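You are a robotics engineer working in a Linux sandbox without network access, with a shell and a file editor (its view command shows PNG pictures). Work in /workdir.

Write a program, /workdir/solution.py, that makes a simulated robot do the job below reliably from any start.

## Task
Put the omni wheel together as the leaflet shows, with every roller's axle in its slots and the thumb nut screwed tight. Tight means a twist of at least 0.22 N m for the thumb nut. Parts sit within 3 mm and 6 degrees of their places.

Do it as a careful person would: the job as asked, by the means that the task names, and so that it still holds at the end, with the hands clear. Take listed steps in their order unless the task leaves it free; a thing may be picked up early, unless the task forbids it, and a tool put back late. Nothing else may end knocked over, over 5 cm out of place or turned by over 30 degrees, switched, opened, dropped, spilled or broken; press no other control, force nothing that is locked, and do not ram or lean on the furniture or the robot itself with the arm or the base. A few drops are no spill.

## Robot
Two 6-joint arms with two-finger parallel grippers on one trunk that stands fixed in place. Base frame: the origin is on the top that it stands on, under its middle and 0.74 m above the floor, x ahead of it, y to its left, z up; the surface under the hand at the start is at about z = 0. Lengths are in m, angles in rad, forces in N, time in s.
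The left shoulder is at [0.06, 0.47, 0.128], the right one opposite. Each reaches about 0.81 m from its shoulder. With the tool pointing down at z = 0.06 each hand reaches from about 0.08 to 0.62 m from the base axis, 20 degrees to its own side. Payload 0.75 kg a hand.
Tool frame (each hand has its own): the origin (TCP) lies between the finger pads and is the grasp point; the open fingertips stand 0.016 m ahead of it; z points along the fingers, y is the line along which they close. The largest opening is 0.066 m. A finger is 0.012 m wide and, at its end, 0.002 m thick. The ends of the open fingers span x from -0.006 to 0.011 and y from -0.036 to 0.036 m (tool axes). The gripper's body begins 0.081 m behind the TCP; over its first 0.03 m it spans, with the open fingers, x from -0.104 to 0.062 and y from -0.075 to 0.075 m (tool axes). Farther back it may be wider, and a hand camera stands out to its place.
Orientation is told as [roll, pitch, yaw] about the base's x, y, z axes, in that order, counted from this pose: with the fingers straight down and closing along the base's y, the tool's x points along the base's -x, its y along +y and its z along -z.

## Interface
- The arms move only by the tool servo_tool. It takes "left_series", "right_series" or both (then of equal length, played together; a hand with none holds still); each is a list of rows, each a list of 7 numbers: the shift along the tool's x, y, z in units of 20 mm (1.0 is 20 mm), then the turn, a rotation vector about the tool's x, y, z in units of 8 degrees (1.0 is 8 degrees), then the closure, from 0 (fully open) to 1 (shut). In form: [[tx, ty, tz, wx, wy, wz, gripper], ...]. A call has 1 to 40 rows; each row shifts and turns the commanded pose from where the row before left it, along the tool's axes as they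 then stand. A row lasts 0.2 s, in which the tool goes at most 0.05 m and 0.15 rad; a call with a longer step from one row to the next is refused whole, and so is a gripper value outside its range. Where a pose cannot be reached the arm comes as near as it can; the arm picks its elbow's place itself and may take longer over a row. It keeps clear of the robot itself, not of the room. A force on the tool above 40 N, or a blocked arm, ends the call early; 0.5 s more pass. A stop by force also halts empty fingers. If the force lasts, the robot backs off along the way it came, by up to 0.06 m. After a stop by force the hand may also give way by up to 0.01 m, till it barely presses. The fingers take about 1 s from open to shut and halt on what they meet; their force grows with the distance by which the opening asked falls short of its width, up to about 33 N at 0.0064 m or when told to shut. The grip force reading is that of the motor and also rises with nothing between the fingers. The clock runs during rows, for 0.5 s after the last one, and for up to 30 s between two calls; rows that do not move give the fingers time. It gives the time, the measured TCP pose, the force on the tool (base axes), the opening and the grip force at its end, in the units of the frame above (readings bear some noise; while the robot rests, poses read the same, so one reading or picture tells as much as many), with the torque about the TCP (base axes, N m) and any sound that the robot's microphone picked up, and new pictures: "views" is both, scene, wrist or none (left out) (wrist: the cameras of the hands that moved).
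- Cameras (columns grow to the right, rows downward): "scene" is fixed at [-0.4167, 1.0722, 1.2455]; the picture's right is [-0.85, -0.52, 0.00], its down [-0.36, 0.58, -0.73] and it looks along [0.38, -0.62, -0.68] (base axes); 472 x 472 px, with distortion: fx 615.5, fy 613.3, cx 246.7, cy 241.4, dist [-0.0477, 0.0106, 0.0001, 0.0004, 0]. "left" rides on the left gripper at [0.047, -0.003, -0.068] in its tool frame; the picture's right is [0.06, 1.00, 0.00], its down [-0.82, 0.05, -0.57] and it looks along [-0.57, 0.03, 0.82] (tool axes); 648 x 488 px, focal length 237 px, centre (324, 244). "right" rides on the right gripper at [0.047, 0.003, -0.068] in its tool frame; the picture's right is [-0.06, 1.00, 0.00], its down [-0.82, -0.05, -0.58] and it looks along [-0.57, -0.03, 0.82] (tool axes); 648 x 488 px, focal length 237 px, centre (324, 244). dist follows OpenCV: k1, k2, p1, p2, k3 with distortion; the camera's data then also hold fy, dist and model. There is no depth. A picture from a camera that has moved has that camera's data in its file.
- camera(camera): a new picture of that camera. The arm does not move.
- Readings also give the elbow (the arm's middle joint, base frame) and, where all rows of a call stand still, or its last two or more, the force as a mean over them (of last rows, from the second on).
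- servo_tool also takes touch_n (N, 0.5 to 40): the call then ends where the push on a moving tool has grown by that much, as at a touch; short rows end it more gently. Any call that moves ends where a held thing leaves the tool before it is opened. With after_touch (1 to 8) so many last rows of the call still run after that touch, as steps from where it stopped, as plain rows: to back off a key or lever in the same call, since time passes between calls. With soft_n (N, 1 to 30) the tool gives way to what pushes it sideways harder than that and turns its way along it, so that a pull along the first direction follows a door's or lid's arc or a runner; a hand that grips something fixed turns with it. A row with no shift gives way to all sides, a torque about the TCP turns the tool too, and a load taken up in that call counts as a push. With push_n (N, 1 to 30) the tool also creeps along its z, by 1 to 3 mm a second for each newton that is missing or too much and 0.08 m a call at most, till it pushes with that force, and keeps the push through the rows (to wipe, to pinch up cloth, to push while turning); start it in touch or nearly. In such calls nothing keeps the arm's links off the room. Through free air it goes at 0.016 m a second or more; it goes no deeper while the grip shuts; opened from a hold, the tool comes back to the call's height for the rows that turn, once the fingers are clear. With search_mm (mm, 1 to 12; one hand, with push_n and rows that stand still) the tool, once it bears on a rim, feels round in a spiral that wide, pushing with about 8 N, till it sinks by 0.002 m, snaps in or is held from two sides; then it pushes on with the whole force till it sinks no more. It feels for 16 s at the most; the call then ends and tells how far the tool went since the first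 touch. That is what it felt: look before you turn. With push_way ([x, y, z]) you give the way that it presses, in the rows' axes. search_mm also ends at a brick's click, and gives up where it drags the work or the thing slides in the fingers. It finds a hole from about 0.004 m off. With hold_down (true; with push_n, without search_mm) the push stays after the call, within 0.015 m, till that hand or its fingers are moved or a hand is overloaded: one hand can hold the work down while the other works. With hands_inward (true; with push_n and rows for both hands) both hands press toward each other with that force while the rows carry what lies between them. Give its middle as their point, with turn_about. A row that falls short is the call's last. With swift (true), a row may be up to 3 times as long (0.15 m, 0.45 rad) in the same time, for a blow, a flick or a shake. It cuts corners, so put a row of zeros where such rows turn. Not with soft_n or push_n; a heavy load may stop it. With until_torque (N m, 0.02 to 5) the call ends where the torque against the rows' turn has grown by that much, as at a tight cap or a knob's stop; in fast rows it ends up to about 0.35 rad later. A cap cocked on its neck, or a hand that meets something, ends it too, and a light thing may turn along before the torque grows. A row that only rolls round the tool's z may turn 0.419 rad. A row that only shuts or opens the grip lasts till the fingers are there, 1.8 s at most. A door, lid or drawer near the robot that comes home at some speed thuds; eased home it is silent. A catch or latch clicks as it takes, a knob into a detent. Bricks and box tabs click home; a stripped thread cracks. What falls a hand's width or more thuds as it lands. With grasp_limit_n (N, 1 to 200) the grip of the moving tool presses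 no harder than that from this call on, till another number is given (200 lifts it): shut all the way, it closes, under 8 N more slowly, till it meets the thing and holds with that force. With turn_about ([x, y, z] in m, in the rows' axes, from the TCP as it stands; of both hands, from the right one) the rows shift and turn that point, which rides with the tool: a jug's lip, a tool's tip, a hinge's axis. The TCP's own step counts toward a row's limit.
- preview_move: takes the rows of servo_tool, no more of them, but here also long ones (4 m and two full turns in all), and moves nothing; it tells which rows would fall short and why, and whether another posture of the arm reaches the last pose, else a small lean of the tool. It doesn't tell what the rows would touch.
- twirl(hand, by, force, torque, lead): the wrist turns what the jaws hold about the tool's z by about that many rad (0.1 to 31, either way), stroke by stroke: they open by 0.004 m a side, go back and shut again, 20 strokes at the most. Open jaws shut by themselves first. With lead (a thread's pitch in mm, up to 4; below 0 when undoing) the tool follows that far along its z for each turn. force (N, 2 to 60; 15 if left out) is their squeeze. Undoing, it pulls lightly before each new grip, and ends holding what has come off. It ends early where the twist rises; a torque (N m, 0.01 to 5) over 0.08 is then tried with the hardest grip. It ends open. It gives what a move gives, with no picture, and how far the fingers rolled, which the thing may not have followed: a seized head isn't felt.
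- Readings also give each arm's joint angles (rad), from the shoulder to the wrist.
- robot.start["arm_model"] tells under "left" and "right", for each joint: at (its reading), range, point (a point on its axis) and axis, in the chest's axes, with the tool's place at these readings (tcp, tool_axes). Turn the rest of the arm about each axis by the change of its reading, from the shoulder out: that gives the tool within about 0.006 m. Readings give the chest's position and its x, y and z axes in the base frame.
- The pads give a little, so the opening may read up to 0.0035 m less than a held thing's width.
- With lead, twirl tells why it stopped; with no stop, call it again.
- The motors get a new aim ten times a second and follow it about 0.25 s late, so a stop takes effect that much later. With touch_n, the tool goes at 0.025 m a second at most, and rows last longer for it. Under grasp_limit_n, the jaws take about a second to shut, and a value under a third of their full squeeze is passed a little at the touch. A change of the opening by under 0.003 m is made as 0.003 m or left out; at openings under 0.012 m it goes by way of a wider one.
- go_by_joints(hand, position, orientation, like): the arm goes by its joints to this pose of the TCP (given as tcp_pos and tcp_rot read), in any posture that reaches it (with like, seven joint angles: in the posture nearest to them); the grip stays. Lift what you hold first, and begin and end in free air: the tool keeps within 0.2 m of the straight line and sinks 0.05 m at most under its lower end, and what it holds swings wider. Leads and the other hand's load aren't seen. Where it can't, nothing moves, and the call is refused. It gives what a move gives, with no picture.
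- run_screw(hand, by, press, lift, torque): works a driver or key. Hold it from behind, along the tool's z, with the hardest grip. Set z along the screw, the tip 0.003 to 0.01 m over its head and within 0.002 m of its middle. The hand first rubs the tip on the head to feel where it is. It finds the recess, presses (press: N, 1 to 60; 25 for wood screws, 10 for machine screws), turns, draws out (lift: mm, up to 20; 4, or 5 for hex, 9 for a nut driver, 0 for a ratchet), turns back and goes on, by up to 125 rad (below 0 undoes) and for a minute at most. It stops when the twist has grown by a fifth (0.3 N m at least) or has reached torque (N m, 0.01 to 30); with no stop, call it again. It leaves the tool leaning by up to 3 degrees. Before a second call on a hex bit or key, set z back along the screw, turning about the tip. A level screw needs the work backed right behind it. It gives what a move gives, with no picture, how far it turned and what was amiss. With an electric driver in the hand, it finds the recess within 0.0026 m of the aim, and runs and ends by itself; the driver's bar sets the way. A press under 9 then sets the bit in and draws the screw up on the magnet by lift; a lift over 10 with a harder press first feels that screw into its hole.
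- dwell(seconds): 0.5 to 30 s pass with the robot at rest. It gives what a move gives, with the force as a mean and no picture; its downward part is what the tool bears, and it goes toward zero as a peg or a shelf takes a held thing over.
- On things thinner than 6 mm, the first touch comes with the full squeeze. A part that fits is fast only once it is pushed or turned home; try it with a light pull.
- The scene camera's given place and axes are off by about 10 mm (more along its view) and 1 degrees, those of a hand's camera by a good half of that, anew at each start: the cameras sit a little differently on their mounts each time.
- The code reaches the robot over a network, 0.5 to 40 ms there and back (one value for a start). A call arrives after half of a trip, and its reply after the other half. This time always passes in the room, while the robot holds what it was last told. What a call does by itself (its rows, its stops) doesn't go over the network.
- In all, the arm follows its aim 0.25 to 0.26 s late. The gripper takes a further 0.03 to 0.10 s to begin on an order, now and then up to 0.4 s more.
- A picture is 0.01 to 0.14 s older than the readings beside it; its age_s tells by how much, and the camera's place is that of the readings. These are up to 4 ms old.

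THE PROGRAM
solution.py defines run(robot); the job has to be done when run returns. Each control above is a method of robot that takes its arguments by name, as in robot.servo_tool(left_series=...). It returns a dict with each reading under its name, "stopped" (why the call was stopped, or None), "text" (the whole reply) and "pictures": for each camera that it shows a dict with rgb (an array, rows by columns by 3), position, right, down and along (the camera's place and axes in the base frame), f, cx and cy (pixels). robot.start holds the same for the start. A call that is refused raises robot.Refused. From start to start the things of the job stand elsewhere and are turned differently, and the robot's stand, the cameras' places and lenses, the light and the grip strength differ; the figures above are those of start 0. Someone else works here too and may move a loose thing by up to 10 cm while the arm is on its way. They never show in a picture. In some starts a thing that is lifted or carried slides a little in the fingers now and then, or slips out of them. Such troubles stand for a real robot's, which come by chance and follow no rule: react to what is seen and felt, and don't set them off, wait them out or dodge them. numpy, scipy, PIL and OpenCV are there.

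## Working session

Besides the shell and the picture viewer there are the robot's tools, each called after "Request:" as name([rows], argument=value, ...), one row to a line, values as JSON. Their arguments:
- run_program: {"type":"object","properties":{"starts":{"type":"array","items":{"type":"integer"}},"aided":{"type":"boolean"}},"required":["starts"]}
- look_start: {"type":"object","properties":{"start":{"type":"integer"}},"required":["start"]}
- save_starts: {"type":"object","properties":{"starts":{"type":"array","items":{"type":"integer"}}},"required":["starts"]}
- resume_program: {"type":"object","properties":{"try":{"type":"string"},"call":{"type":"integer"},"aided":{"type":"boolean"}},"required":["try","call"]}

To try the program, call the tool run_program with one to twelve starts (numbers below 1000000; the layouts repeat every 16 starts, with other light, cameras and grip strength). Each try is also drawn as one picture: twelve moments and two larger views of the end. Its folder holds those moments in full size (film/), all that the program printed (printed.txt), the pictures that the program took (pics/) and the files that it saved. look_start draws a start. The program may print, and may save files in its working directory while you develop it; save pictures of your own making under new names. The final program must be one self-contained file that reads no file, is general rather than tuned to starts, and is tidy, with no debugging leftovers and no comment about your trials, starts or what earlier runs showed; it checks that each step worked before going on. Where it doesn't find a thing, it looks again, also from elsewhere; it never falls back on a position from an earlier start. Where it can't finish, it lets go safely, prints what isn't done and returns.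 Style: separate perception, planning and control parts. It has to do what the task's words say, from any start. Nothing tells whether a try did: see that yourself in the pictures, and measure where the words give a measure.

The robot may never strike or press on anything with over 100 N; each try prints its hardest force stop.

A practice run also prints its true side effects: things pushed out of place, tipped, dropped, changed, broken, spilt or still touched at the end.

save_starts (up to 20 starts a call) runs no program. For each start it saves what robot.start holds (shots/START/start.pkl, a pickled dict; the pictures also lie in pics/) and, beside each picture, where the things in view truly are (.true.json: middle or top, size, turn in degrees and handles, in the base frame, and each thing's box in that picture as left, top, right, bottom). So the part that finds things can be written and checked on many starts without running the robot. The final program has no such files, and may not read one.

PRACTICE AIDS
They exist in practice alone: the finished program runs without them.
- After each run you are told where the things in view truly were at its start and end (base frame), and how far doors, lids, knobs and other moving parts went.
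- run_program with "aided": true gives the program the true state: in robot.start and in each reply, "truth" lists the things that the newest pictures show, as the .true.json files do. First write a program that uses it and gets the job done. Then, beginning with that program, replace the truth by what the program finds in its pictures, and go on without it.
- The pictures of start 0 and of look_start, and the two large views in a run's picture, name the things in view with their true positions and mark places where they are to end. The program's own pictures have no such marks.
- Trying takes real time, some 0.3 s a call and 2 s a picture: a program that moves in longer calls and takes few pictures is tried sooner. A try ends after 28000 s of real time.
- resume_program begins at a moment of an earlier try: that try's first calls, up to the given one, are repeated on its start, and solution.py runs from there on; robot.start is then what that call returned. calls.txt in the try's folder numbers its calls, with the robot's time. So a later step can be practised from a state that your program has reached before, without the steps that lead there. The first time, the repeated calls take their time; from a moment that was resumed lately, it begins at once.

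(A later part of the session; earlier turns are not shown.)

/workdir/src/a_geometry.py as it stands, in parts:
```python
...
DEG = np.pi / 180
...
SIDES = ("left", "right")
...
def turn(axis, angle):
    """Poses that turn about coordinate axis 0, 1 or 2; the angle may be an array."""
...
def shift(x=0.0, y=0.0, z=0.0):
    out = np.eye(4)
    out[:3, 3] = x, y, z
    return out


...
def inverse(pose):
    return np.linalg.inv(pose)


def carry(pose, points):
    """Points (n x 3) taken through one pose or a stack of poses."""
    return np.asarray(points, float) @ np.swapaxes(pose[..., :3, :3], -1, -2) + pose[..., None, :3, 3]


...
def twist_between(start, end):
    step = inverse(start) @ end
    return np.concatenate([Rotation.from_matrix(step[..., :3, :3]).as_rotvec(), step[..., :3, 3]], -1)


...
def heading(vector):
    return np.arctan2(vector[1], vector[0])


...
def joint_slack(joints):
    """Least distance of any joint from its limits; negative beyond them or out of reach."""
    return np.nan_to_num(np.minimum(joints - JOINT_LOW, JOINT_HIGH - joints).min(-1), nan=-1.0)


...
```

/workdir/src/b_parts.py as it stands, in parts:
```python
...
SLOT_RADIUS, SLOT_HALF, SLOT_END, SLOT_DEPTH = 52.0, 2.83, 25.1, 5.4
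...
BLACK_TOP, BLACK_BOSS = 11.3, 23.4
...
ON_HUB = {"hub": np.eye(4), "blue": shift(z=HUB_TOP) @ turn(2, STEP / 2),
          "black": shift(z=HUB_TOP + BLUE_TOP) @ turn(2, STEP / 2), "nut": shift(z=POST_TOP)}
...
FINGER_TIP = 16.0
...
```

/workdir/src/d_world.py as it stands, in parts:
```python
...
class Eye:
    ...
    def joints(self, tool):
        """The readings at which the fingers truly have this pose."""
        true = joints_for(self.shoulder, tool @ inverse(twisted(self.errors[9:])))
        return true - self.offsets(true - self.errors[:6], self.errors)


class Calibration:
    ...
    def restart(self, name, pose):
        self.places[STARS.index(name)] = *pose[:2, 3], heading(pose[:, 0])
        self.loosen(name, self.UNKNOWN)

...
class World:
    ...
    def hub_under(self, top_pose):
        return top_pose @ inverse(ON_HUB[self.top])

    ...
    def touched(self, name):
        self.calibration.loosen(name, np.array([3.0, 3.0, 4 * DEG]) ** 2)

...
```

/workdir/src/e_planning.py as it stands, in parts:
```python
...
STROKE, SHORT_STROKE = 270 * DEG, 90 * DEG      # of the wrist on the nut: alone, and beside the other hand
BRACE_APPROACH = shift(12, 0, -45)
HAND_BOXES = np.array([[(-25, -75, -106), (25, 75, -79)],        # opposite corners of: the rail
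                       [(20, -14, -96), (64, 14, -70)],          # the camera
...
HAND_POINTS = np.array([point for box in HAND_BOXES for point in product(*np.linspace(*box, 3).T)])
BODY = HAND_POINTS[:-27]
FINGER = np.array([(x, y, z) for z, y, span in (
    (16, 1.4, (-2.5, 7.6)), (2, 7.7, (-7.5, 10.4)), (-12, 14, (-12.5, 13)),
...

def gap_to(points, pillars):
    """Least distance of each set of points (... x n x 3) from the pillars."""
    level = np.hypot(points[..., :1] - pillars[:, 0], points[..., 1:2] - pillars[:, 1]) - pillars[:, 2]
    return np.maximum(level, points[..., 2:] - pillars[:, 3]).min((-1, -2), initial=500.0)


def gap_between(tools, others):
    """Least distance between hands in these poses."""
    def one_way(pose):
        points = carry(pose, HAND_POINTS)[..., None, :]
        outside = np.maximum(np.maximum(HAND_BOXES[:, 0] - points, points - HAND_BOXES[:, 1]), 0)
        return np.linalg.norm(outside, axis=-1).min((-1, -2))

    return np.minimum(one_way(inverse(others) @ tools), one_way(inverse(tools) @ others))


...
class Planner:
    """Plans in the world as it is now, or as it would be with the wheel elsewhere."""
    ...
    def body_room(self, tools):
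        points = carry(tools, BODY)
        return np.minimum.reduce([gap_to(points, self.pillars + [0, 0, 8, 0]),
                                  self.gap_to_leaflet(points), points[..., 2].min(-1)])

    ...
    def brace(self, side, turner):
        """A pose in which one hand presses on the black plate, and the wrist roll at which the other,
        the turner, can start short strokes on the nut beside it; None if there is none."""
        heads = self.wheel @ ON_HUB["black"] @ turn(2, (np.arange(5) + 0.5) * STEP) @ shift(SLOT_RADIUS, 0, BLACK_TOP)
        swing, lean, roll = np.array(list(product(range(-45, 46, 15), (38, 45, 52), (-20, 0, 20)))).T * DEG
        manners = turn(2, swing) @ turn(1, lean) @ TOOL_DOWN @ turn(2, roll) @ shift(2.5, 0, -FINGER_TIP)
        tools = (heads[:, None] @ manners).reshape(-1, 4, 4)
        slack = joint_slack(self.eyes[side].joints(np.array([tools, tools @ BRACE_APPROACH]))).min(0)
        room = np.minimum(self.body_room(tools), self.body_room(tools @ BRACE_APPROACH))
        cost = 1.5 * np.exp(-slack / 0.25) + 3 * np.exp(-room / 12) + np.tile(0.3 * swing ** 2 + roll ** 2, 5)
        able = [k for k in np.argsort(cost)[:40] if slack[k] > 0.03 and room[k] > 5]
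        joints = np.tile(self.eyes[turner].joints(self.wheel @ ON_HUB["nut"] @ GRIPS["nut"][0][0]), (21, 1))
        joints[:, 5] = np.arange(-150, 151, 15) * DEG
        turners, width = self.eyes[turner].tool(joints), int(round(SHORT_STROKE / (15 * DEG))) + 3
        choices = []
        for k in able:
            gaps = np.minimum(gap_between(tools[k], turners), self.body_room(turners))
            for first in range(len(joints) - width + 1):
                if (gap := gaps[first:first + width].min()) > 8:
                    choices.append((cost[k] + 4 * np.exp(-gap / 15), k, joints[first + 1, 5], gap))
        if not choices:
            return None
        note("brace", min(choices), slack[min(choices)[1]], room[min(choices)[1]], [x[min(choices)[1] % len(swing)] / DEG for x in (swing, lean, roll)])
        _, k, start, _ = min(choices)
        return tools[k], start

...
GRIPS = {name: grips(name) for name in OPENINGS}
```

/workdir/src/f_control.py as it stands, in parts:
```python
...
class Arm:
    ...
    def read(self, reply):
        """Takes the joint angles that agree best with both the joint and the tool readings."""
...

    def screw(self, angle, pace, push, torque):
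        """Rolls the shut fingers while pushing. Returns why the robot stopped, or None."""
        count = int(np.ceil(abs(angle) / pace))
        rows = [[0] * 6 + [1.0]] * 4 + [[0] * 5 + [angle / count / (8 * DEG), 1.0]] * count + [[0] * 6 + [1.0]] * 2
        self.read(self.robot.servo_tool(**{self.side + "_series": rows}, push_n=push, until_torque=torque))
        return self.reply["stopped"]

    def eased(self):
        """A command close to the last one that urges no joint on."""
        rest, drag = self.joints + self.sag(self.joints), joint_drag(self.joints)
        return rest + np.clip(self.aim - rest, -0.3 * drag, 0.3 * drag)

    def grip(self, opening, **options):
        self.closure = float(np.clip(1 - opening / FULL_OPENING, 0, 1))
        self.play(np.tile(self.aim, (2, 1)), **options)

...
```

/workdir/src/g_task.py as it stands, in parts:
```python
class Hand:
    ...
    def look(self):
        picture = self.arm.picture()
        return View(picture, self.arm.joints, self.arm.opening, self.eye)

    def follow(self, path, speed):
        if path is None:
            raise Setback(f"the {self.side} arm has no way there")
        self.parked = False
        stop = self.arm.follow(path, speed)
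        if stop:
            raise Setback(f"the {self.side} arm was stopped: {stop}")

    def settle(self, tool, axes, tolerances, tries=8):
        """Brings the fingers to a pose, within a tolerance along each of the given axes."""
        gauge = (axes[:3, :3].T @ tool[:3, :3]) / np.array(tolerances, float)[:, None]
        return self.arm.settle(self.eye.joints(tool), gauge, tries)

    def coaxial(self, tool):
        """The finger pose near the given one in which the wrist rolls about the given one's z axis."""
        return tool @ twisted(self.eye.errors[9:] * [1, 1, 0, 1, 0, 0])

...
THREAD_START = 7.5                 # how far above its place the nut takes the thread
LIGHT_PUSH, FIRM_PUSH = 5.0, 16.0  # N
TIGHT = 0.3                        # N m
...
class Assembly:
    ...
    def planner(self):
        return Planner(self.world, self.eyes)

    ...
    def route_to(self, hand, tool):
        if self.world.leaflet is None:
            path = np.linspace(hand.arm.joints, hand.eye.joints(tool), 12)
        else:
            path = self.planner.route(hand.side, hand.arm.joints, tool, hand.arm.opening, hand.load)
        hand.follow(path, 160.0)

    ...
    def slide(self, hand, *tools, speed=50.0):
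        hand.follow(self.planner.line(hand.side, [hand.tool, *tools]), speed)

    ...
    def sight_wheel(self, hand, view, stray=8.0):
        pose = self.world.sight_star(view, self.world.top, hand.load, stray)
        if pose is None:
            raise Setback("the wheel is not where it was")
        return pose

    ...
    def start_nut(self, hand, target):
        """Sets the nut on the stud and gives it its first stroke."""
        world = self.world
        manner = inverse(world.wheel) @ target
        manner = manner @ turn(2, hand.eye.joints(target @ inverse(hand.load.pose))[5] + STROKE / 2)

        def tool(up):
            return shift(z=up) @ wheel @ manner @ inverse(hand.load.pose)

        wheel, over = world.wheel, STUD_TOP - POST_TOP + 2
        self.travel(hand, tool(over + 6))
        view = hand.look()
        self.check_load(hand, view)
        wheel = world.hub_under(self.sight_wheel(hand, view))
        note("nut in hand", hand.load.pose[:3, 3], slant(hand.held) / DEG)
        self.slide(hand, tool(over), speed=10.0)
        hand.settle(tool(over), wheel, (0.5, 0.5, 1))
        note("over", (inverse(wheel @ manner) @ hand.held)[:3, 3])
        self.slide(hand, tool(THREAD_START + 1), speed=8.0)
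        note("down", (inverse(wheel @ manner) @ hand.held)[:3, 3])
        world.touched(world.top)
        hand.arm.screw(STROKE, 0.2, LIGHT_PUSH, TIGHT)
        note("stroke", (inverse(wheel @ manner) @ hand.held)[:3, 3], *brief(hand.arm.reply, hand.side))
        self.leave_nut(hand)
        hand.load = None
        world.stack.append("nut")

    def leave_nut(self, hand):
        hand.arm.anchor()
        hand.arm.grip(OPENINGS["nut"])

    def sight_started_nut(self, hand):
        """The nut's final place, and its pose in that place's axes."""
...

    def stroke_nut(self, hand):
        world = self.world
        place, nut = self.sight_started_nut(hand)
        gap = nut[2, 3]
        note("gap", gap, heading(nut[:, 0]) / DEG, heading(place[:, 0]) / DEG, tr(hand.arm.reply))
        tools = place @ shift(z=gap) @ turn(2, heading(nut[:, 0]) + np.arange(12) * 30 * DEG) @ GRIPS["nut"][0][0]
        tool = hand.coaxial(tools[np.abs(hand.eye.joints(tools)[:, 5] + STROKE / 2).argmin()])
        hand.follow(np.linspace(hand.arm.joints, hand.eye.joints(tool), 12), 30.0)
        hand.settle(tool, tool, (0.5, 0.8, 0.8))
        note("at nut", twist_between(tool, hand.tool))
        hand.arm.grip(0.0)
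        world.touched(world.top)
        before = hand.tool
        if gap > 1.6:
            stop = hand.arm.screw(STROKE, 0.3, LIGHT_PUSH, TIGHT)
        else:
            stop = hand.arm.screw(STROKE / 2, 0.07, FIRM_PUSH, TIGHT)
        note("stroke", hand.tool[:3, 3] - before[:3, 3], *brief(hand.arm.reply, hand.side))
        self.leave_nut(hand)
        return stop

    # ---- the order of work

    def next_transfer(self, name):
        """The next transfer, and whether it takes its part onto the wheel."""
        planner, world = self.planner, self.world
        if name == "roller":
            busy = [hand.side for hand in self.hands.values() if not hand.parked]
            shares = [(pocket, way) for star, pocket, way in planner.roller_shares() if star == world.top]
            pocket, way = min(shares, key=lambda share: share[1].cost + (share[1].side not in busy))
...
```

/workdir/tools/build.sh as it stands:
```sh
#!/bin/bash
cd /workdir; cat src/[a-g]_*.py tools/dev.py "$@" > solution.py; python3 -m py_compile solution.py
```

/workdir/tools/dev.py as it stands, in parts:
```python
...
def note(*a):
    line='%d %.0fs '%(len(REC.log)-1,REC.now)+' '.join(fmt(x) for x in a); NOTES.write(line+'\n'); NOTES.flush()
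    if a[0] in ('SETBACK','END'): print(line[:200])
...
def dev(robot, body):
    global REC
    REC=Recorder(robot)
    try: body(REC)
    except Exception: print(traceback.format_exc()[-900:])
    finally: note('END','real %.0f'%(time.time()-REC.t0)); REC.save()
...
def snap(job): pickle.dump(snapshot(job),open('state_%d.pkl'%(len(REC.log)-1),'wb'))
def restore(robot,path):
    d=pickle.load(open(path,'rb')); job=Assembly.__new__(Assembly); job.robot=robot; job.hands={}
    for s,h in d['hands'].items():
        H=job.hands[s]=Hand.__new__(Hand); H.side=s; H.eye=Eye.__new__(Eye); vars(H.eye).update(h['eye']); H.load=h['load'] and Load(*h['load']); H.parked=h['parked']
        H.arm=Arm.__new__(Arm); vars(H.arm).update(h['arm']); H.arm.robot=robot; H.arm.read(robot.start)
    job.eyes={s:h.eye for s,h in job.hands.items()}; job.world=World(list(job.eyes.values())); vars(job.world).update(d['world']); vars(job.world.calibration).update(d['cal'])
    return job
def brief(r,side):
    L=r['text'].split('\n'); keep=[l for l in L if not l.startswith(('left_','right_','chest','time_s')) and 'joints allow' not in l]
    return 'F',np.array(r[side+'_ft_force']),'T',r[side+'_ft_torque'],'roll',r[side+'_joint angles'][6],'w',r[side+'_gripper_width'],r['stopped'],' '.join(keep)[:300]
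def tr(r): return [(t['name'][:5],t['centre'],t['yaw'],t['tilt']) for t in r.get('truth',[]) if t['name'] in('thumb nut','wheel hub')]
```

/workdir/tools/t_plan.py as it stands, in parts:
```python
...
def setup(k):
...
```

```bash
cd /workdir/tools; cat > t_brace.py <<'E'
import t_plan
from t_plan import *
t_plan.note=lambda *a: print('   ',np.round(a[1],2),np.round(a[2:4],2),np.round(a[4]),end='')
for k in range(16):
    w,eyes,arms=setup(k); hub=w.wheel; w.placed={'black'}; w.stack=['hub','blue','black']; w.rollers=[]; w.nut=None
    for spin in (0,24,48):
        w.calibration.restart('black',hub@turn(2,spin*DEG)@ON_HUB['black']); print(k,hub[:2,3].round(),end=''); t=time.time()
        for a,b in (SIDES,SIDES[::-1]):
            if Planner(w,eyes).brace(a,b) is None: print('    NONE',a,end='')
        print(' %.1fs'%(time.time()-t))
E
python3 t_brace.py
```

```text
0 [317. -14.]    NONE left    NONE right 0.3s
0 [317. -14.]    NONE left    [  2.8  276.    -2.09   8.4 ] [ 0.53 33.17] [-15.  52. -20.] 0.3s
0 [317. -14.]    NONE left    NONE right 0.3s
1 [320.  77.]    NONE left    NONE right 0.3s
1 [320.  77.]    NONE left    NONE right 0.3s
1 [320.  77.]    NONE left    NONE right 0.3s
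2 [289.  62.]    NONE left    NONE right 0.2s
2 [289.  62.]    NONE left    NONE right 0.2s
2 [289.  62.]    NONE left    NONE right 0.3s
3 [271.  30.]    [ 2.64 44.    0.79  9.85] [ 0.46 33.19] [15. 52. 20.]    NONE right 0.3s
3 [271.  30.]    NONE left    NONE right 0.4s
3 [271.  30.]    NONE left    NONE right 0.3s
4 [387.  28.]    NONE left    NONE right 0.4s
4 [387.  28.]    NONE left    NONE right 0.3s
4 [387.  28.]    NONE left    [  2.5  233.    -1.83   9.78] [ 0.51 43.17] [15. 52. 20.] 0.2s
5 [324.  35.]    NONE left    NONE right 0.4s
5 [324.  35.]    NONE left    NONE right 0.3s
5 [324.  35.]    NONE left    NONE right 0.3s
6 [137.  72.]    NONE left    NONE right 0.3s
6 [137.  72.]    NONE left    NONE right 0.4s
6 [137.  72.]    NONE left    NONE right 0.4s
7 [195.  51.]    NONE left    NONE right 0.3s
7 [195.  51.]    NONE left    NONE right 0.4s
7 [195.  51.]    NONE left    NONE right 0.3s
8 [343. -15.]    NONE left    NONE right 0.4s
8 [343. -15.]    [  2.58 233.     0.52   9.74] [ 0.49 36.49] [15. 52. 20.]    NONE right 0.4s
8 [343. -15.]    NONE left    NONE right 0.4s
9 [181. 131.]    NONE left    NONE right 0.3s
9 [181. 131.]    NONE left    NONE right 0.4s
9 [181. 131.]    NONE left    NONE right 0.3s
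10 [ 368. -102.]    NONE left    NONE right 0.3s
10 [ 368. -102.]    NONE left    NONE right 0.4s
10 [ 368. -102.]    [  2.9  233.     0.26   9.32] [ 0.43 26.18] [15. 52. 20.]    NONE right 0.4s
11 [160.  25.]    NONE left    NONE right 0.3s
11 [160.  25.]    NONE left    NONE right 0.3s
11 [160.  25.]    NONE left    NONE right 0.2s
12 [191.  -4.]    NONE left    NONE right 0.2s
12 [191.  -4.]    NONE left    NONE right 0.3s
12 [191.  -4.]    NONE left    NONE right 0.2s
13 [367. -17.]    NONE left    NONE right 0.2s
13 [367. -17.]    NONE left    NONE right 0.2s
13 [367. -17.]    [  2.79 170.     0.     8.56] [ 0.47 35.73] [15. 52. 20.]    NONE right 0.2s
14 [363.   5.]    NONE left    NONE right 0.2s
14 [363.   5.]    NONE left    [  2.6  170.    -2.09   9.85] [ 0.49 34.75] [15. 52. 20.] 0.2s
14 [363.   5.]    NONE left    NONE right 0.2s
15 [340. -27.]    NONE left    NONE right 0.4s
15 [340. -27.]    NONE left    NONE right 0.4s
15 [340. -27.]    NONE left    NONE right 0.3s
```

```bash
cd /workdir; python3 - <<'E'
p='src/e_planning.py'; s=open(p).read()
a=s.index("HAND_BOXES = np.array("); b=s.index("FINGER = np.array(")
s=s[:a]+'''BODY_BOXES = np.array([[(-25, -75, -106), (25, 75, -79)],            # opposite corners of: the rail
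                       [(20, -12, -96), (62, 12, -72)],              # the camera
                       [(-106, -26, -145), (-24, 26, -94)],          # the box across from it
                       [(-42, -42, -235), (42, 42, -106)]], float)   # the wrist
BODY = np.array([point for box in BODY_BOXES
                 for point in product(*(np.linspace(low, high, 2 + int((high - low) / 45)) for low, high in box.T))])
'''+s[b:]
s=s.replace("carry(pose, HAND_POINTS)","carry(pose, BODY)").replace("HAND_BOXES","BODY_BOXES").replace("between hands in these","between the bodies of hands in these")
s=s.replace("(38, 45, 52), (-20, 0, 20)","(50, 55, 60), (-90, -30, 0, 30, 90)").replace("0.3 * swing ** 2 + roll ** 2","0.3 * swing ** 2").replace("shift(SLOT_RADIUS, 0, BLACK_TOP)","shift(54, 0, BLACK_TOP)")
s=s.replace("@ turn(2, roll) @ shift(2.5, 0, -FINGER_TIP)","@ shift(2, 0, -FINGER_TIP) @ turn(2, roll)").replace("[:40] if slack","[:80] if slack")
s=s.replace("joint_slack(self.eyes[side].joints(np.array([tools, tools @ BRACE_APPROACH]))).min(0)","joint_slack(self.eyes[side].joints(np.array([tools, brace_approach(tools)]))).min(0)")
s=s.replace("np.minimum(self.body_room(tools), self.body_room(tools @ BRACE_APPROACH))","np.minimum(self.body_room(tools), self.body_room(brace_approach(tools)))")
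s=s.replace("BRACE_APPROACH = shift(12, 0, -45)\n","")
s=s.replace('''def gap_to(points''','''def brace_approach(tools):
    return shift(z=8) @ tools @ shift(z=-35)


def gap_to(points''')
open(p,'w').write(s)
E
cd tools; python3 t_brace.py
```

```text
0 [317. -14.]    [  1.57 491.     0.26  32.09] [ 0.23 22.29] [ 15.  60. -30.]    [  1.19 491.    -1.83  30.32] [ 0.54 22.29] [ 15.  60. -30.] 0.5s
0 [317. -14.]    [  1.26 386.     0.52  29.11] [ 0.46 23.59] [ 15.  60. -30.]    [  1.29 461.    -2.09  28.6 ] [ 0.61 20.58] [-15.  60. -30.] 0.5s
0 [317. -14.]    [  1.23 358.     0.52  32.05] [ 0.39 23.59] [-15.  60.  30.]    [  1.3  448.    -2.09  28.62] [ 0.44 25.07] [-30.  60.  30.] 0.4s
1 [320.  77.]    NONE left    [  1.94 178.    -2.36  23.92] [ 0.29 18.71] [15. 60. 30.] 0.4s
1 [320.  77.]    NONE left    [  1.42 148.    -2.36  29.79] [ 0.36 21.48] [-15.  60.  30.] 0.5s
1 [320.  77.]    NONE left    [  1.8  118.    -2.09  22.08] [ 0.42 23.51] [-45.  60.  30.] 0.5s
2 [289.  62.]    [  1.26 491.    -0.26  28.21] [ 0.44 25.07] [ 15.  60. -30.]    [  2.01 175.    -2.36  17.12] [ 0.63 19.38] [ 15.  60. -90.] 0.5s
2 [289.  62.]    [  1.06 478.     0.52  31.22] [ 0.59 23.59] [ 0. 60. 30.]    [  1.37 176.     0.79  28.5 ] [ 0.34 25.07] [ 15.  60. -30.] 0.5s
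2 [289.  62.]    [  1.3  268.    -2.36  26.77] [ 0.48 24.11] [ 0. 60. 30.]    [  1.61 146.     0.52  23.81] [ 0.33 25.07] [-15.  60. -30.] 0.5s
3 [271.  30.]    [ 1.26 73.    0.79 27.04] [ 0.57 23.59] [15. 60. 30.]    [  1.9  160.    -2.36  19.11] [ 0.3  26.88] [  0.  60. -90.] 0.5s
3 [271.  30.]    [ 1.13 43.    0.52 31.55] [ 0.5  23.59] [-15.  60.  30.]    [  2.01 148.    -2.36  29.58] [ 0.28 13.82] [-15.  60.  30.] 0.5s
3 [271.  30.]    [  1.38 506.     0.79  27.62] [ 0.41 25.07] [ 30.  60. -30.]    [ 2.24 86.   -2.36 25.3 ] [ 0.37 12.33] [ 30.  60. -30.] 0.4s
4 [387.  28.]    NONE left    [  1.1  463.    -2.09  32.01] [ 0.49 24.48] [-15.  60.  30.] 0.5s
4 [387.  28.]    NONE left    [  1.2  448.    -1.57  28.06] [ 0.61 25.07] [-30.  60.  30.] 0.5s
4 [387.  28.]    NONE left    [  1.15 386.    -2.09  30.04] [ 0.48 25.07] [ 15.  60. -30.] 0.5s
5 [324.  35.]    [  1.23 461.     0.79  29.1 ] [ 0.49 23.59] [-15.  60. -30.]    [ 1.49 28.   -2.09 28.47] [ 0.31 25.07] [-30.  60.  30.] 0.5s
5 [324.  35.]    [  1.36 401.     0.52  28.41] [ 0.4  25.07] [ 30.  60. -30.]    [  1.63 492.    -2.36  22.19] [ 0.41 24.03] [15. 60.  0.] 0.5s
5 [324.  35.]    [  1.21 386.    -0.52  28.33] [ 0.56 23.59] [ 15.  60. -30.]    [  1.52 462.    -2.36  22.74] [ 0.48 24.03] [-15.  60.   0.] 0.5s
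6 [137.  72.]    [  1.13 296.     0.79  28.41] [ 0.76 25.07] [ 30.  60. -30.]    [ 1.92 41.   -2.36 19.62] [ 0.41 20.93] [-15.  60. -30.] 0.5s
6 [137.  72.]    [  1.12 266.     0.79  27.61] [ 0.77 23.76] [  0.  60. -30.]    [ 2.14 11.   -1.83 17.12] [ 0.4  24.74] [-45.  60. -30.] 0.5s
6 [137.  72.]    [ 1.47 58.   -1.31 22.11] [ 0.66 22.86] [ 0. 60. 30.]    [  1.53 491.    -2.36  23.22] [ 0.42 25.07] [ 15.  60. -30.] 0.4s
7 [195.  51.]    [  1.19 478.    -2.36  26.83] [ 0.57 25.07] [ 0. 60. 30.]    [  1.67 386.     0.26  28.39] [ 0.34 18.28] [ 15.  60. -30.] 0.4s
7 [195.  51.]    [ 1.17 71.    0.   28.22] [ 0.55 25.07] [ 15.  60. -30.]    [  1.74 356.     0.    23.97] [ 0.33 21.47] [-15.  60. -30.] 0.4s
7 [195.  51.]    [ 1.38 41.    0.79 24.48] [ 0.49 25.07] [-15.  60. -30.]    [  1.88 265.     0.79  18.97] [ 0.57 19.38] [  0.  60. -90.] 0.3s
8 [343. -15.]    [  1.44 401.     0.52  27.01] [ 0.39 25.07] [ 30.  60. -30.]    [  1.15 476.    -1.83  29.  ] [ 0.58 23.59] [  0.  60. -30.] 0.3s
8 [343. -15.]    [  1.29 388.     0.52  26.29] [ 0.56 23.67] [15. 60. 30.]    [  1.27 463.    -2.36  28.53] [ 0.42 25.07] [-15.  60.  30.] 0.3s
8 [343. -15.]    [  1.19 358.     0.26  32.3 ] [ 0.49 21.73] [-15.  60.  30.]    [  1.38 353.    -1.83  24.22] [ 0.37 31.1 ] [-15.  55.  30.] 0.3s
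9 [181. 131.]    NONE left    [  2.24 326.    -1.31  17.12] [ 0.33 25.07] [-45.  60. -30.] 0.3s
9 [181. 131.]    NONE left    [  1.42 281.     0.52  28.28] [ 0.35 23.65] [ 15.  60. -30.] 0.3s
9 [181. 131.]    NONE left    [  1.58 251.     0.26  24.24] [ 0.34 25.07] [-15.  60. -30.] 0.3s
10 [ 368. -102.]    [  1.46 461.     0.52  26.82] [ 0.41 21.93] [-15.  60. -30.]    NONE right 0.3s
10 [ 368. -102.]    [  1.28 401.     0.26  28.24] [ 0.48 25.07] [ 30.  60. -30.]    NONE right 0.3s
10 [ 368. -102.]    [  1.17 371.     0.79  31.03] [ 0.41 25.07] [  0.  60. -30.]    NONE right 0.3s
11 [160.  25.]    [  1.28 253.     0.52  29.1 ] [ 0.4  24.89] [-15.  60.  30.]    [  1.74 463.    -2.36  28.81] [ 0.17 25.07] [-15.  60.  30.] 0.3s
11 [160.  25.]    [ 1.52 58.   -1.05 21.97] [ 0.48 25.07] [ 0. 60. 30.]    [  1.69 501.     0.52  17.09] [ 0.51 37.99] [ 30.  55. -30.] 0.3s
11 [160.  25.]    [  1.25 176.     0.26  28.3 ] [ 0.45 25.07] [ 15.  60. -30.]    [  1.53 471.     0.    18.07] [ 0.49 37.99] [  0.  55. -30.] 0.3s
12 [191.  -4.]    [  1.36 491.     0.    28.83] [ 0.34 25.07] [ 15.  60. -30.]    [  1.27 266.     0.26  26.58] [ 0.49 24.79] [  0.  60. -30.] 0.3s
12 [191.  -4.]    [  1.69 461.     0.    23.55] [ 0.29 25.07] [-15.  60. -30.]    [  1.63 251.    -0.26  23.94] [ 0.32 25.07] [-15.  60. -30.] 0.3s
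12 [191.  -4.]    [  1.41 268.    -2.36  26.54] [ 0.36 25.07] [ 0. 60. 30.]    [ 1.32 43.   -2.36 28.71] [ 0.46 22.14] [-15.  60.  30.] 0.3s
13 [367. -17.]    [  1.23 176.     0.79  28.89] [ 0.49 23.59] [ 15.  60. -30.]    [  1.12 373.    -2.36  29.33] [ 0.52 25.07] [ 0. 60. 30.] 0.3s
13 [367. -17.]    [  1.02 281.     0.79  32.45] [ 0.54 25.07] [ 15.  60. -30.]    [  1.27 343.    -2.36  26.81] [ 0.58 25.07] [-30.  60.  30.] 0.3s
13 [367. -17.]    [  1.26 148.     0.52  28.27] [ 0.44 25.07] [-15.  60.  30.]    [  1.39 251.    -1.31  27.74] [ 0.35 25.07] [-15.  60. -30.] 0.4s
14 [363.   5.]    [  1.12 266.     0.79  31.07] [ 0.45 25.07] [  0.  60. -30.]    [  1.31 343.    -1.83  28.38] [ 0.45 25.07] [-30.  60.  30.] 0.3s
14 [363.   5.]    [  1.46 246.     0.52  22.01] [ 0.57 25.4 ] [-15.  55. -30.]    [  1.61 283.    -2.09  27.01] [ 0.55 16.44] [15. 60. 30.] 0.4s
14 [363.   5.]    [  1.25 191.     0.26  28.43] [ 0.51 25.07] [ 30.  60. -30.]    [  1.16 248.    -2.36  24.64] [ 0.58 31.52] [-15.  55.  30.] 0.3s
15 [340. -27.]    [  1.69 193.     0.52  19.99] [ 0.52 25.07] [30. 60. 30.]    [  1.38 388.    -2.36  24.68] [ 0.54 23.59] [15. 60. 30.] 0.3s
15 [340. -27.]    [  1.23 163.     0.79  26.51] [ 0.53 25.07] [ 0. 60. 30.]    [  1.07 358.    -2.36  31.18] [ 0.61 23.59] [-15.  60.  30.] 0.3s
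15 [340. -27.]    [  1.59 133.    -2.36  23.21] [ 0.54 22.08] [-30.  60.  30.]    [  1.4  343.    -2.36  26.25] [ 0.45 25.07] [-30.  60.  30.] 0.3s
```

```bash
cd /workdir; python3 - <<'E'
p='src/e_planning.py'; s=open(p).read()
s=s.replace("0.3 * swing ** 2","0.3 * swing ** 2 + 4 * (lean - lean.min())")
open(p,'w').write(s)
p='src/f_control.py'; s=open(p).read()
a=s.index("    def screw(self"); b=s.index("    def eased(self")
s=s[:a]+'''    def screw(self, angle, pace, **options):
        """Rolls the shut fingers, by at most the pace in each row. Returns why the robot stopped, or None."""
        count = int(np.ceil(abs(angle) / pace))
        rows = [[0] * 5 + [angle / count / (8 * DEG), 1.0]] * count
        self.read(self.robot.servo_tool(**{self.side + "_series": rows}, **options))
        return self.reply["stopped"]

    def press(self, force, way):
        """Presses along a direction of the tool's axes and keeps pressing until the arm is next moved."""
        rows = [[0] * 6 + [self.closure]] * 15
        self.read(self.robot.servo_tool(**{self.side + "_series": rows}, push_n=force, push_way=list(way), hold_down=True))

'''+s[b:]
open(p,'w').write(s)
p='src/g_task.py'; s=open(p).read()
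a=s.index("    def stroke_nut(self"); b=s.index("    # ---- the order of work")
s=s[:a]+'''    def grasp_nut(self, hand, roll):
        """Grips the nut on the stud by its flats, with about the given wrist roll. Returns its height above its place."""
        place, nut = self.sight_started_nut(hand)
        gap = nut[2, 3]
        note("gap", gap, heading(nut[:, 0]) / DEG, heading(place[:, 0]) / DEG, tr(hand.arm.reply))
        tools = place @ shift(z=gap) @ turn(2, heading(nut[:, 0]) + np.arange(12) * 30 * DEG) @ GRIPS["nut"][0][0]
        tool = hand.coaxial(tools[np.abs(hand.eye.joints(tools)[:, 5] - roll).argmin()])
        hand.follow(np.linspace(hand.arm.joints, hand.eye.joints(tool), 12), 30.0)
        hand.settle(tool, tool, (0.5, 0.8, 0.8))
        note("at nut", twist_between(tool, hand.tool))
        hand.arm.grip(0.0)
        self.world.touched(self.world.top)
        return gap

    def steady_wheel(self, hand, tool):
        """Presses the shut fingers on the black plate."""
        world = self.world
        manner = inverse(world.wheel) @ tool
        hand.arm.closure = 1.0
        self.route_to(hand, brace_approach(tool))
        tool = world.hub_under(self.sight_wheel(hand, hand.look(), stray=12.0)) @ manner
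        self.slide(hand, shift(z=8) @ tool, shift(z=3) @ tool, speed=20.0)
        note("brace at", (hand.tool @ shift(z=16) - tool @ shift(z=16))[:3, 3])
        hand.arm.press(STEADYING_FORCE, -hand.tool[2, :3])
        note("braced", (hand.tool @ shift(z=16) - tool @ shift(z=16))[:3, 3], *brief(hand.arm.reply, hand.side))
        world.touched(world.top)

'''+s[b:]
s=s.replace("LIGHT_PUSH, FIRM_PUSH = 5.0, 16.0  # N","LIGHT_PUSH, STEADYING_FORCE = 3.0, 12.0  # N").replace("hand.arm.screw(STROKE, 0.2, LIGHT_PUSH, TIGHT)","hand.arm.screw(STROKE, 0.2, push_n=LIGHT_PUSH)")
open(p,'w').write(s)
E
cat > tools/p_nut.py <<'E'
MOST_SETBACKS=0
def run(robot):
    def body(robot):
        job=restore(robot,'/workdir/runs/016_start3/state_95.pkl'); hand=job.hands['right']; arm=hand.arm; other=job.hands['left']
        gap=job.grasp_nut(hand,-STROKE/2); before=hand.tool; arm.screw((gap-.4)/1.25*2*np.pi,.3,push_n=3); note('stroke',hand.tool[:3,3]-before[:3,3],*brief(arm.reply,'right')); job.leave_nut(hand)
        job.sight_started_nut(hand); tool,roll=job.planner.brace('left','right'); job.grasp_nut(hand,roll)
        job.steady_wheel(other,tool); job.leave_nut(hand); done=False
        for k in range(4):
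            snap(job); job.grasp_nut(hand,roll)
            for i in range(22):
                arm.screw(4*DEG,2*DEG,**(dict(views='both') if i%7==0 else {})); r=arm.reply; note(i,'T %.2f roll %.1f'%(r['right_ft_torque'][2],arm.joints[5]/DEG),r['right_gripper_width'],[t[2] for t in tr(r)],r['stopped'],brief(r,'right')[-1])
                if r['right_ft_torque'][2]>.55: done=True; break
            job.leave_nut(hand)
            if done: break
        note('final',job.sight_started_nut(hand)[1][2,3],tr(hand.arm.reply))
    dev(robot,body)
E
tools/build.sh tools/p_nut.py
```

```text
(no output)
```

Request:
resume_program(try="016_start3", call=159, aided=true)

```text
start 3: the program ran to its end; ended at 497 s after 102 calls; force stops 0; side effects: omni cover is still touched; picture: runs/020_start3/film.png
truly, at the start (base frame, m): wheel hub middle [0.271, 0.03, 0.042], turned 69.0 degrees; blue hub plate middle [0.337, 0.447, 0.021], turned 51.0 degrees; black hub plate middle [0.141, -0.314, 0.012], turned -110.0 degrees; roller middle [0.149, 0.243, 0.021], turned 0.0 degrees; roller middle [0.207, 0.243, 0.021], turned 0.0 degrees; roller middle [0.265, 0.243, 0.021], turned 0.0 degrees; roller middle [0.324, 0.242, 0.021], turned 180.0 degrees; roller middle [0.382, 0.242, 0.021], turned 180.0 degrees; roller middle [0.123, -0.156, 0.021], turned 10.0 degrees; roller middle [0.18, -0.146, 0.021], turned 10.0 degrees; roller middle [0.237, -0.136, 0.021], turned 10.0 degrees; roller middle [0.295, -0.125, 0.021], turned -170.0 degrees; roller middle [0.352, -0.115, 0.021], turned -170.0 degrees; thumb nut middle [0.294, -0.347, 0.007], turned -62.0 degrees; roller holder middle [0.238, -0.135, 0.011], turned -80.0 degrees; wheel leaflet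 middle [0.564, -0.045, 0.133], turned -90.0 degrees
truly, at the end (base frame, m): wheel hub middle [0.281, 0.036, 0.042], turned 27.0 degrees; blue hub plate middle [0.282, 0.036, 0.039], turned -45.0 degrees; black hub plate middle [0.283, 0.037, 0.06], turned -152.0 degrees; roller middle [0.207, 0.243, 0.021], turned 0.0 degrees; roller middle [0.265, 0.243, 0.021], turned 0.0 degrees; roller middle [0.324, 0.242, 0.021], turned 180.0 degrees; roller middle [0.382, 0.242, 0.021], turned 180.0 degrees; roller middle [0.123, -0.156, 0.021], turned 10.0 degrees; roller middle [0.18, -0.146, 0.021], turned 10.0 degrees; roller middle [0.237, -0.136, 0.021], turned 10.0 degrees; roller middle [0.295, -0.125, 0.021], turned -170.0 degrees; roller middle [0.352, -0.115, 0.021], turned -170.0 degrees; thumb nut middle [0.282, 0.037, 0.079], turned 112.0 degrees; roller holder middle [0.238, -0.135, 0.011], turned -80.0 degrees; roller holder middle [0.265, 0.243, 0.011], turned -90.0 degrees; wheel leaflet middle [0.564, -0.045, 0.133], turned -90.0 degrees
102 497s END real 588
```

```bash
cd /workdir; cat runs/020_start3/notes.txt | cut -c1-260
```

```text
1 358s star black 0.89/211
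1 358s started nut  0.84/85
1 358s gap 1.19 -2.73 -24.37 [('wheel', [0.275, 0.046, 0.042], 47.0, 0), ('thumb', [0.276, 0.047, 0.08], 123.0, 0)]
11 378s at nut [0.5 0.8 0. ]deg [-0.   0.7  1.2]
13 382s stroke [-0.2  2.1 -1.5] F [ 5.2 11.1  4.9] T [-0.67, 0.06, 0.06] roll 1.66 w 0.03 None 
16 386s star black 0.94/190
16 386s started nut  0.87/88
16 386s brace (np.float64(1.9608982553714196), np.int64(233), np.float64(0.5235987755982988), np.float64(19.030736617379358)) 0.45 35.28 [np.float64(-29.999999999999996), np.float64(55.0), np.float64(29.999999999999996)]
17 387s star black 0.97/194
17 387s started nut  0.88/89
17 387s gap 0.39 17.85 -33.63 [('wheel', [0.277, 0.048, 0.042], 38.0, 0), ('thumb', [0.278, 0.049, 0.079], -104.0, 0)]
21 394s at nut [-0.3 -0.2  0.1]deg [-0.2  0.7 -0.7]
25 407s star black 0.74/162
26 412s brace at [ 0.5 -1.1  2.1]
27 415s braced [ 2.4 -7.7  1.7] F [-0.6  8.3 17.4] T [-0.05, 0.21, -0.16] roll -1.34 w 0.00 None 
30 418s star black 0.88/186
30 418s started nut  0.85/85
30 418s gap 0.52 18.00 -33.76 [('wheel', [0.278, 0.047, 0.042], 38.0, 0), ('thumb', [0.279, 0.048, 0.079], -105.0, 0)]
37 426s at nut [-0.1  0.2  0.1]deg [-0.4  0.1 -0.5]
39 428s 0 T 0.07 roll 40.0 0.03 [38.0, -108.0] None 
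40 429s 1 T 0.09 roll 44.1 0.03 [38.0, -112.0] None 
41 430s 2 T 0.06 roll 48.1 0.03 [38.0, -116.0] None 
42 431s 3 T 0.09 roll 52.1 0.03 [38.0, -120.0] None 
43 432s 4 T 0.08 roll 56.0 0.03 [38.0, -124.0] None 
44 433s 5 T 0.12 roll 60.1 0.03 [38.0, -128.0] None 
45 434s 6 T 0.05 roll 64.1 0.03 [37.0, -132.0] None 
46 435s 7 T 0.10 roll 68.2 0.03 [37.0, -136.0] None 
47 436s 8 T 0.08 roll 72.3 0.03 [37.0, -140.0] None 
48 437s 9 T 0.07 roll 76.2 0.03 [37.0, -144.0] None 
49 438s 10 T 0.08 roll 80.3 0.03 [37.0, -148.0] None 
50 438s 11 T 0.09 roll 84.3 0.03 [37.0, -152.0] None 
51 439s 12 T 0.08 roll 88.2 0.03 [37.0, -156.0] None 
52 440s 13 T 0.07 roll 92.2 0.03 [37.0, -160.0] None 
53 441s 14 T 0.04 roll 96.3 0.03 [37.0, -164.0] None 
54 442s 15 T 0.10 roll 100.5 0.03 [37.0, -169.0] None 
55 443s 16 T 0.14 roll 104.4 0.03 [37.0, -172.0] None 
56 444s 17 T 0.08 roll 108.1 0.03 [37.0, -176.0] None 
57 445s 18 T 0.12 roll 112.4 0.03 [36.0, 179.0] None 
58 446s 19 T 0.12 roll 116.3 0.03 [37.0, 175.0] None 
59 447s 20 T 0.08 roll 120.2 0.03 [37.0, 171.0] None 
60 448s 21 T 0.11 roll 124.3 0.03 [37.0, 167.0] None 
63 451s star black 0.87/191
63 451s started nut  0.78/78
63 451s gap -0.00 21.87 -34.29 [('wheel', [0.279, 0.045, 0.042], 37.0, 0), ('thumb', [0.28, 0.046, 0.079], 167.0, 0)]
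67 459s at nut [-0.1 -0.1  0.2]deg [-0.1  0.2  0.2]
69 461s 0 T 0.14 roll 36.5 0.03 [36.0, 164.0] None 
70 462s 1 T 0.21 roll 40.5 0.03 [36.0, 160.0] None 
71 463s 2 T 0.19 roll 44.3 0.03 [36.0, 156.0] None 
72 464s 3 T 0.26 roll 48.2 0.03 [36.0, 153.0] None 
73 465s 4 T 0.27 roll 52.1 0.03 [35.0, 149.0] None 
74 466s 5 T 0.32 roll 55.9 0.03 [35.0, 145.0] None 
75 467s 6 T 0.39 roll 59.8 0.03 [34.0, 142.0] None 
76 468s 7 T 0.44 roll 64.0 0.03 [34.0, 138.0] None 
77 469s 8 T 0.45 roll 67.7 0.03 [34.0, 135.0] None 
78 470s 9 T 0.42 roll 71.5 0.03 [34.0, 132.0] None 
79 470s 10 T 0.45 roll 75.2 0.03 [34.0, 129.0] None 
80 471s 11 T 0.51 roll 79.3 0.03 [34.0, 126.0] None 
81 472s 12 T 0.38 roll 84.0 0.03 [33.0, 124.0] None 
82 473s 13 T 0.43 roll 87.8 0.03 [33.0, 124.0] None 
83 474s 14 T 0.11 roll 92.7 0.03 [33.0, 123.0] None 
84 475s 15 T 0.11 roll 96.6 0.03 [33.0, 123.0] None 
85 476s 16 T 0.25 roll 100.5 0.03 [32.0, 122.0] None 
86 477s 17 T 0.31 roll 103.9 0.03 [32.0, 122.0] None 
87 478s 18 T 0.31 roll 108.0 0.03 [31.0, 121.0] None 
88 479s 19 T 0.30 roll 112.1 0.03 [30.0, 120.0] None 
89 480s 20 T -0.11 roll 117.5 0.03 [29.0, 118.0] None 
90 481s 21 T 0.00 roll 121.1 0.03 [28.0, 118.0] None 
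93 484s star black 0.89/180
93 484s started nut  0.76/78
93 484s gap -0.04 11.62 -43.13 [('wheel', [0.281, 0.037, 0.042], 28.0, 0), ('thumb', [0.282, 0.038, 0.079], 118.0, 0)]
95 490s at nut [-0.1 -0.   0.2]deg [-0.2 -0.1  0.4]
97 492s 0 T 0.40 roll 24.3 0.03 [28.0, 117.0] None 
98 493s 1 T 0.50 roll 27.9 0.03 [27.0, 115.0] None 
99 494s 2 T 0.59 roll 31.7 0.03 [27.0, 113.0] None 
102 497s star black 0.88/187
102 497s started nut  0.83/83
102 497s final 0.15 [('wheel', [0.281, 0.036, 0.042], 27.0, 0), ('thumb', [0.282, 0.037, 0.079], 112.0, 0)]
102 497s END real 588
```

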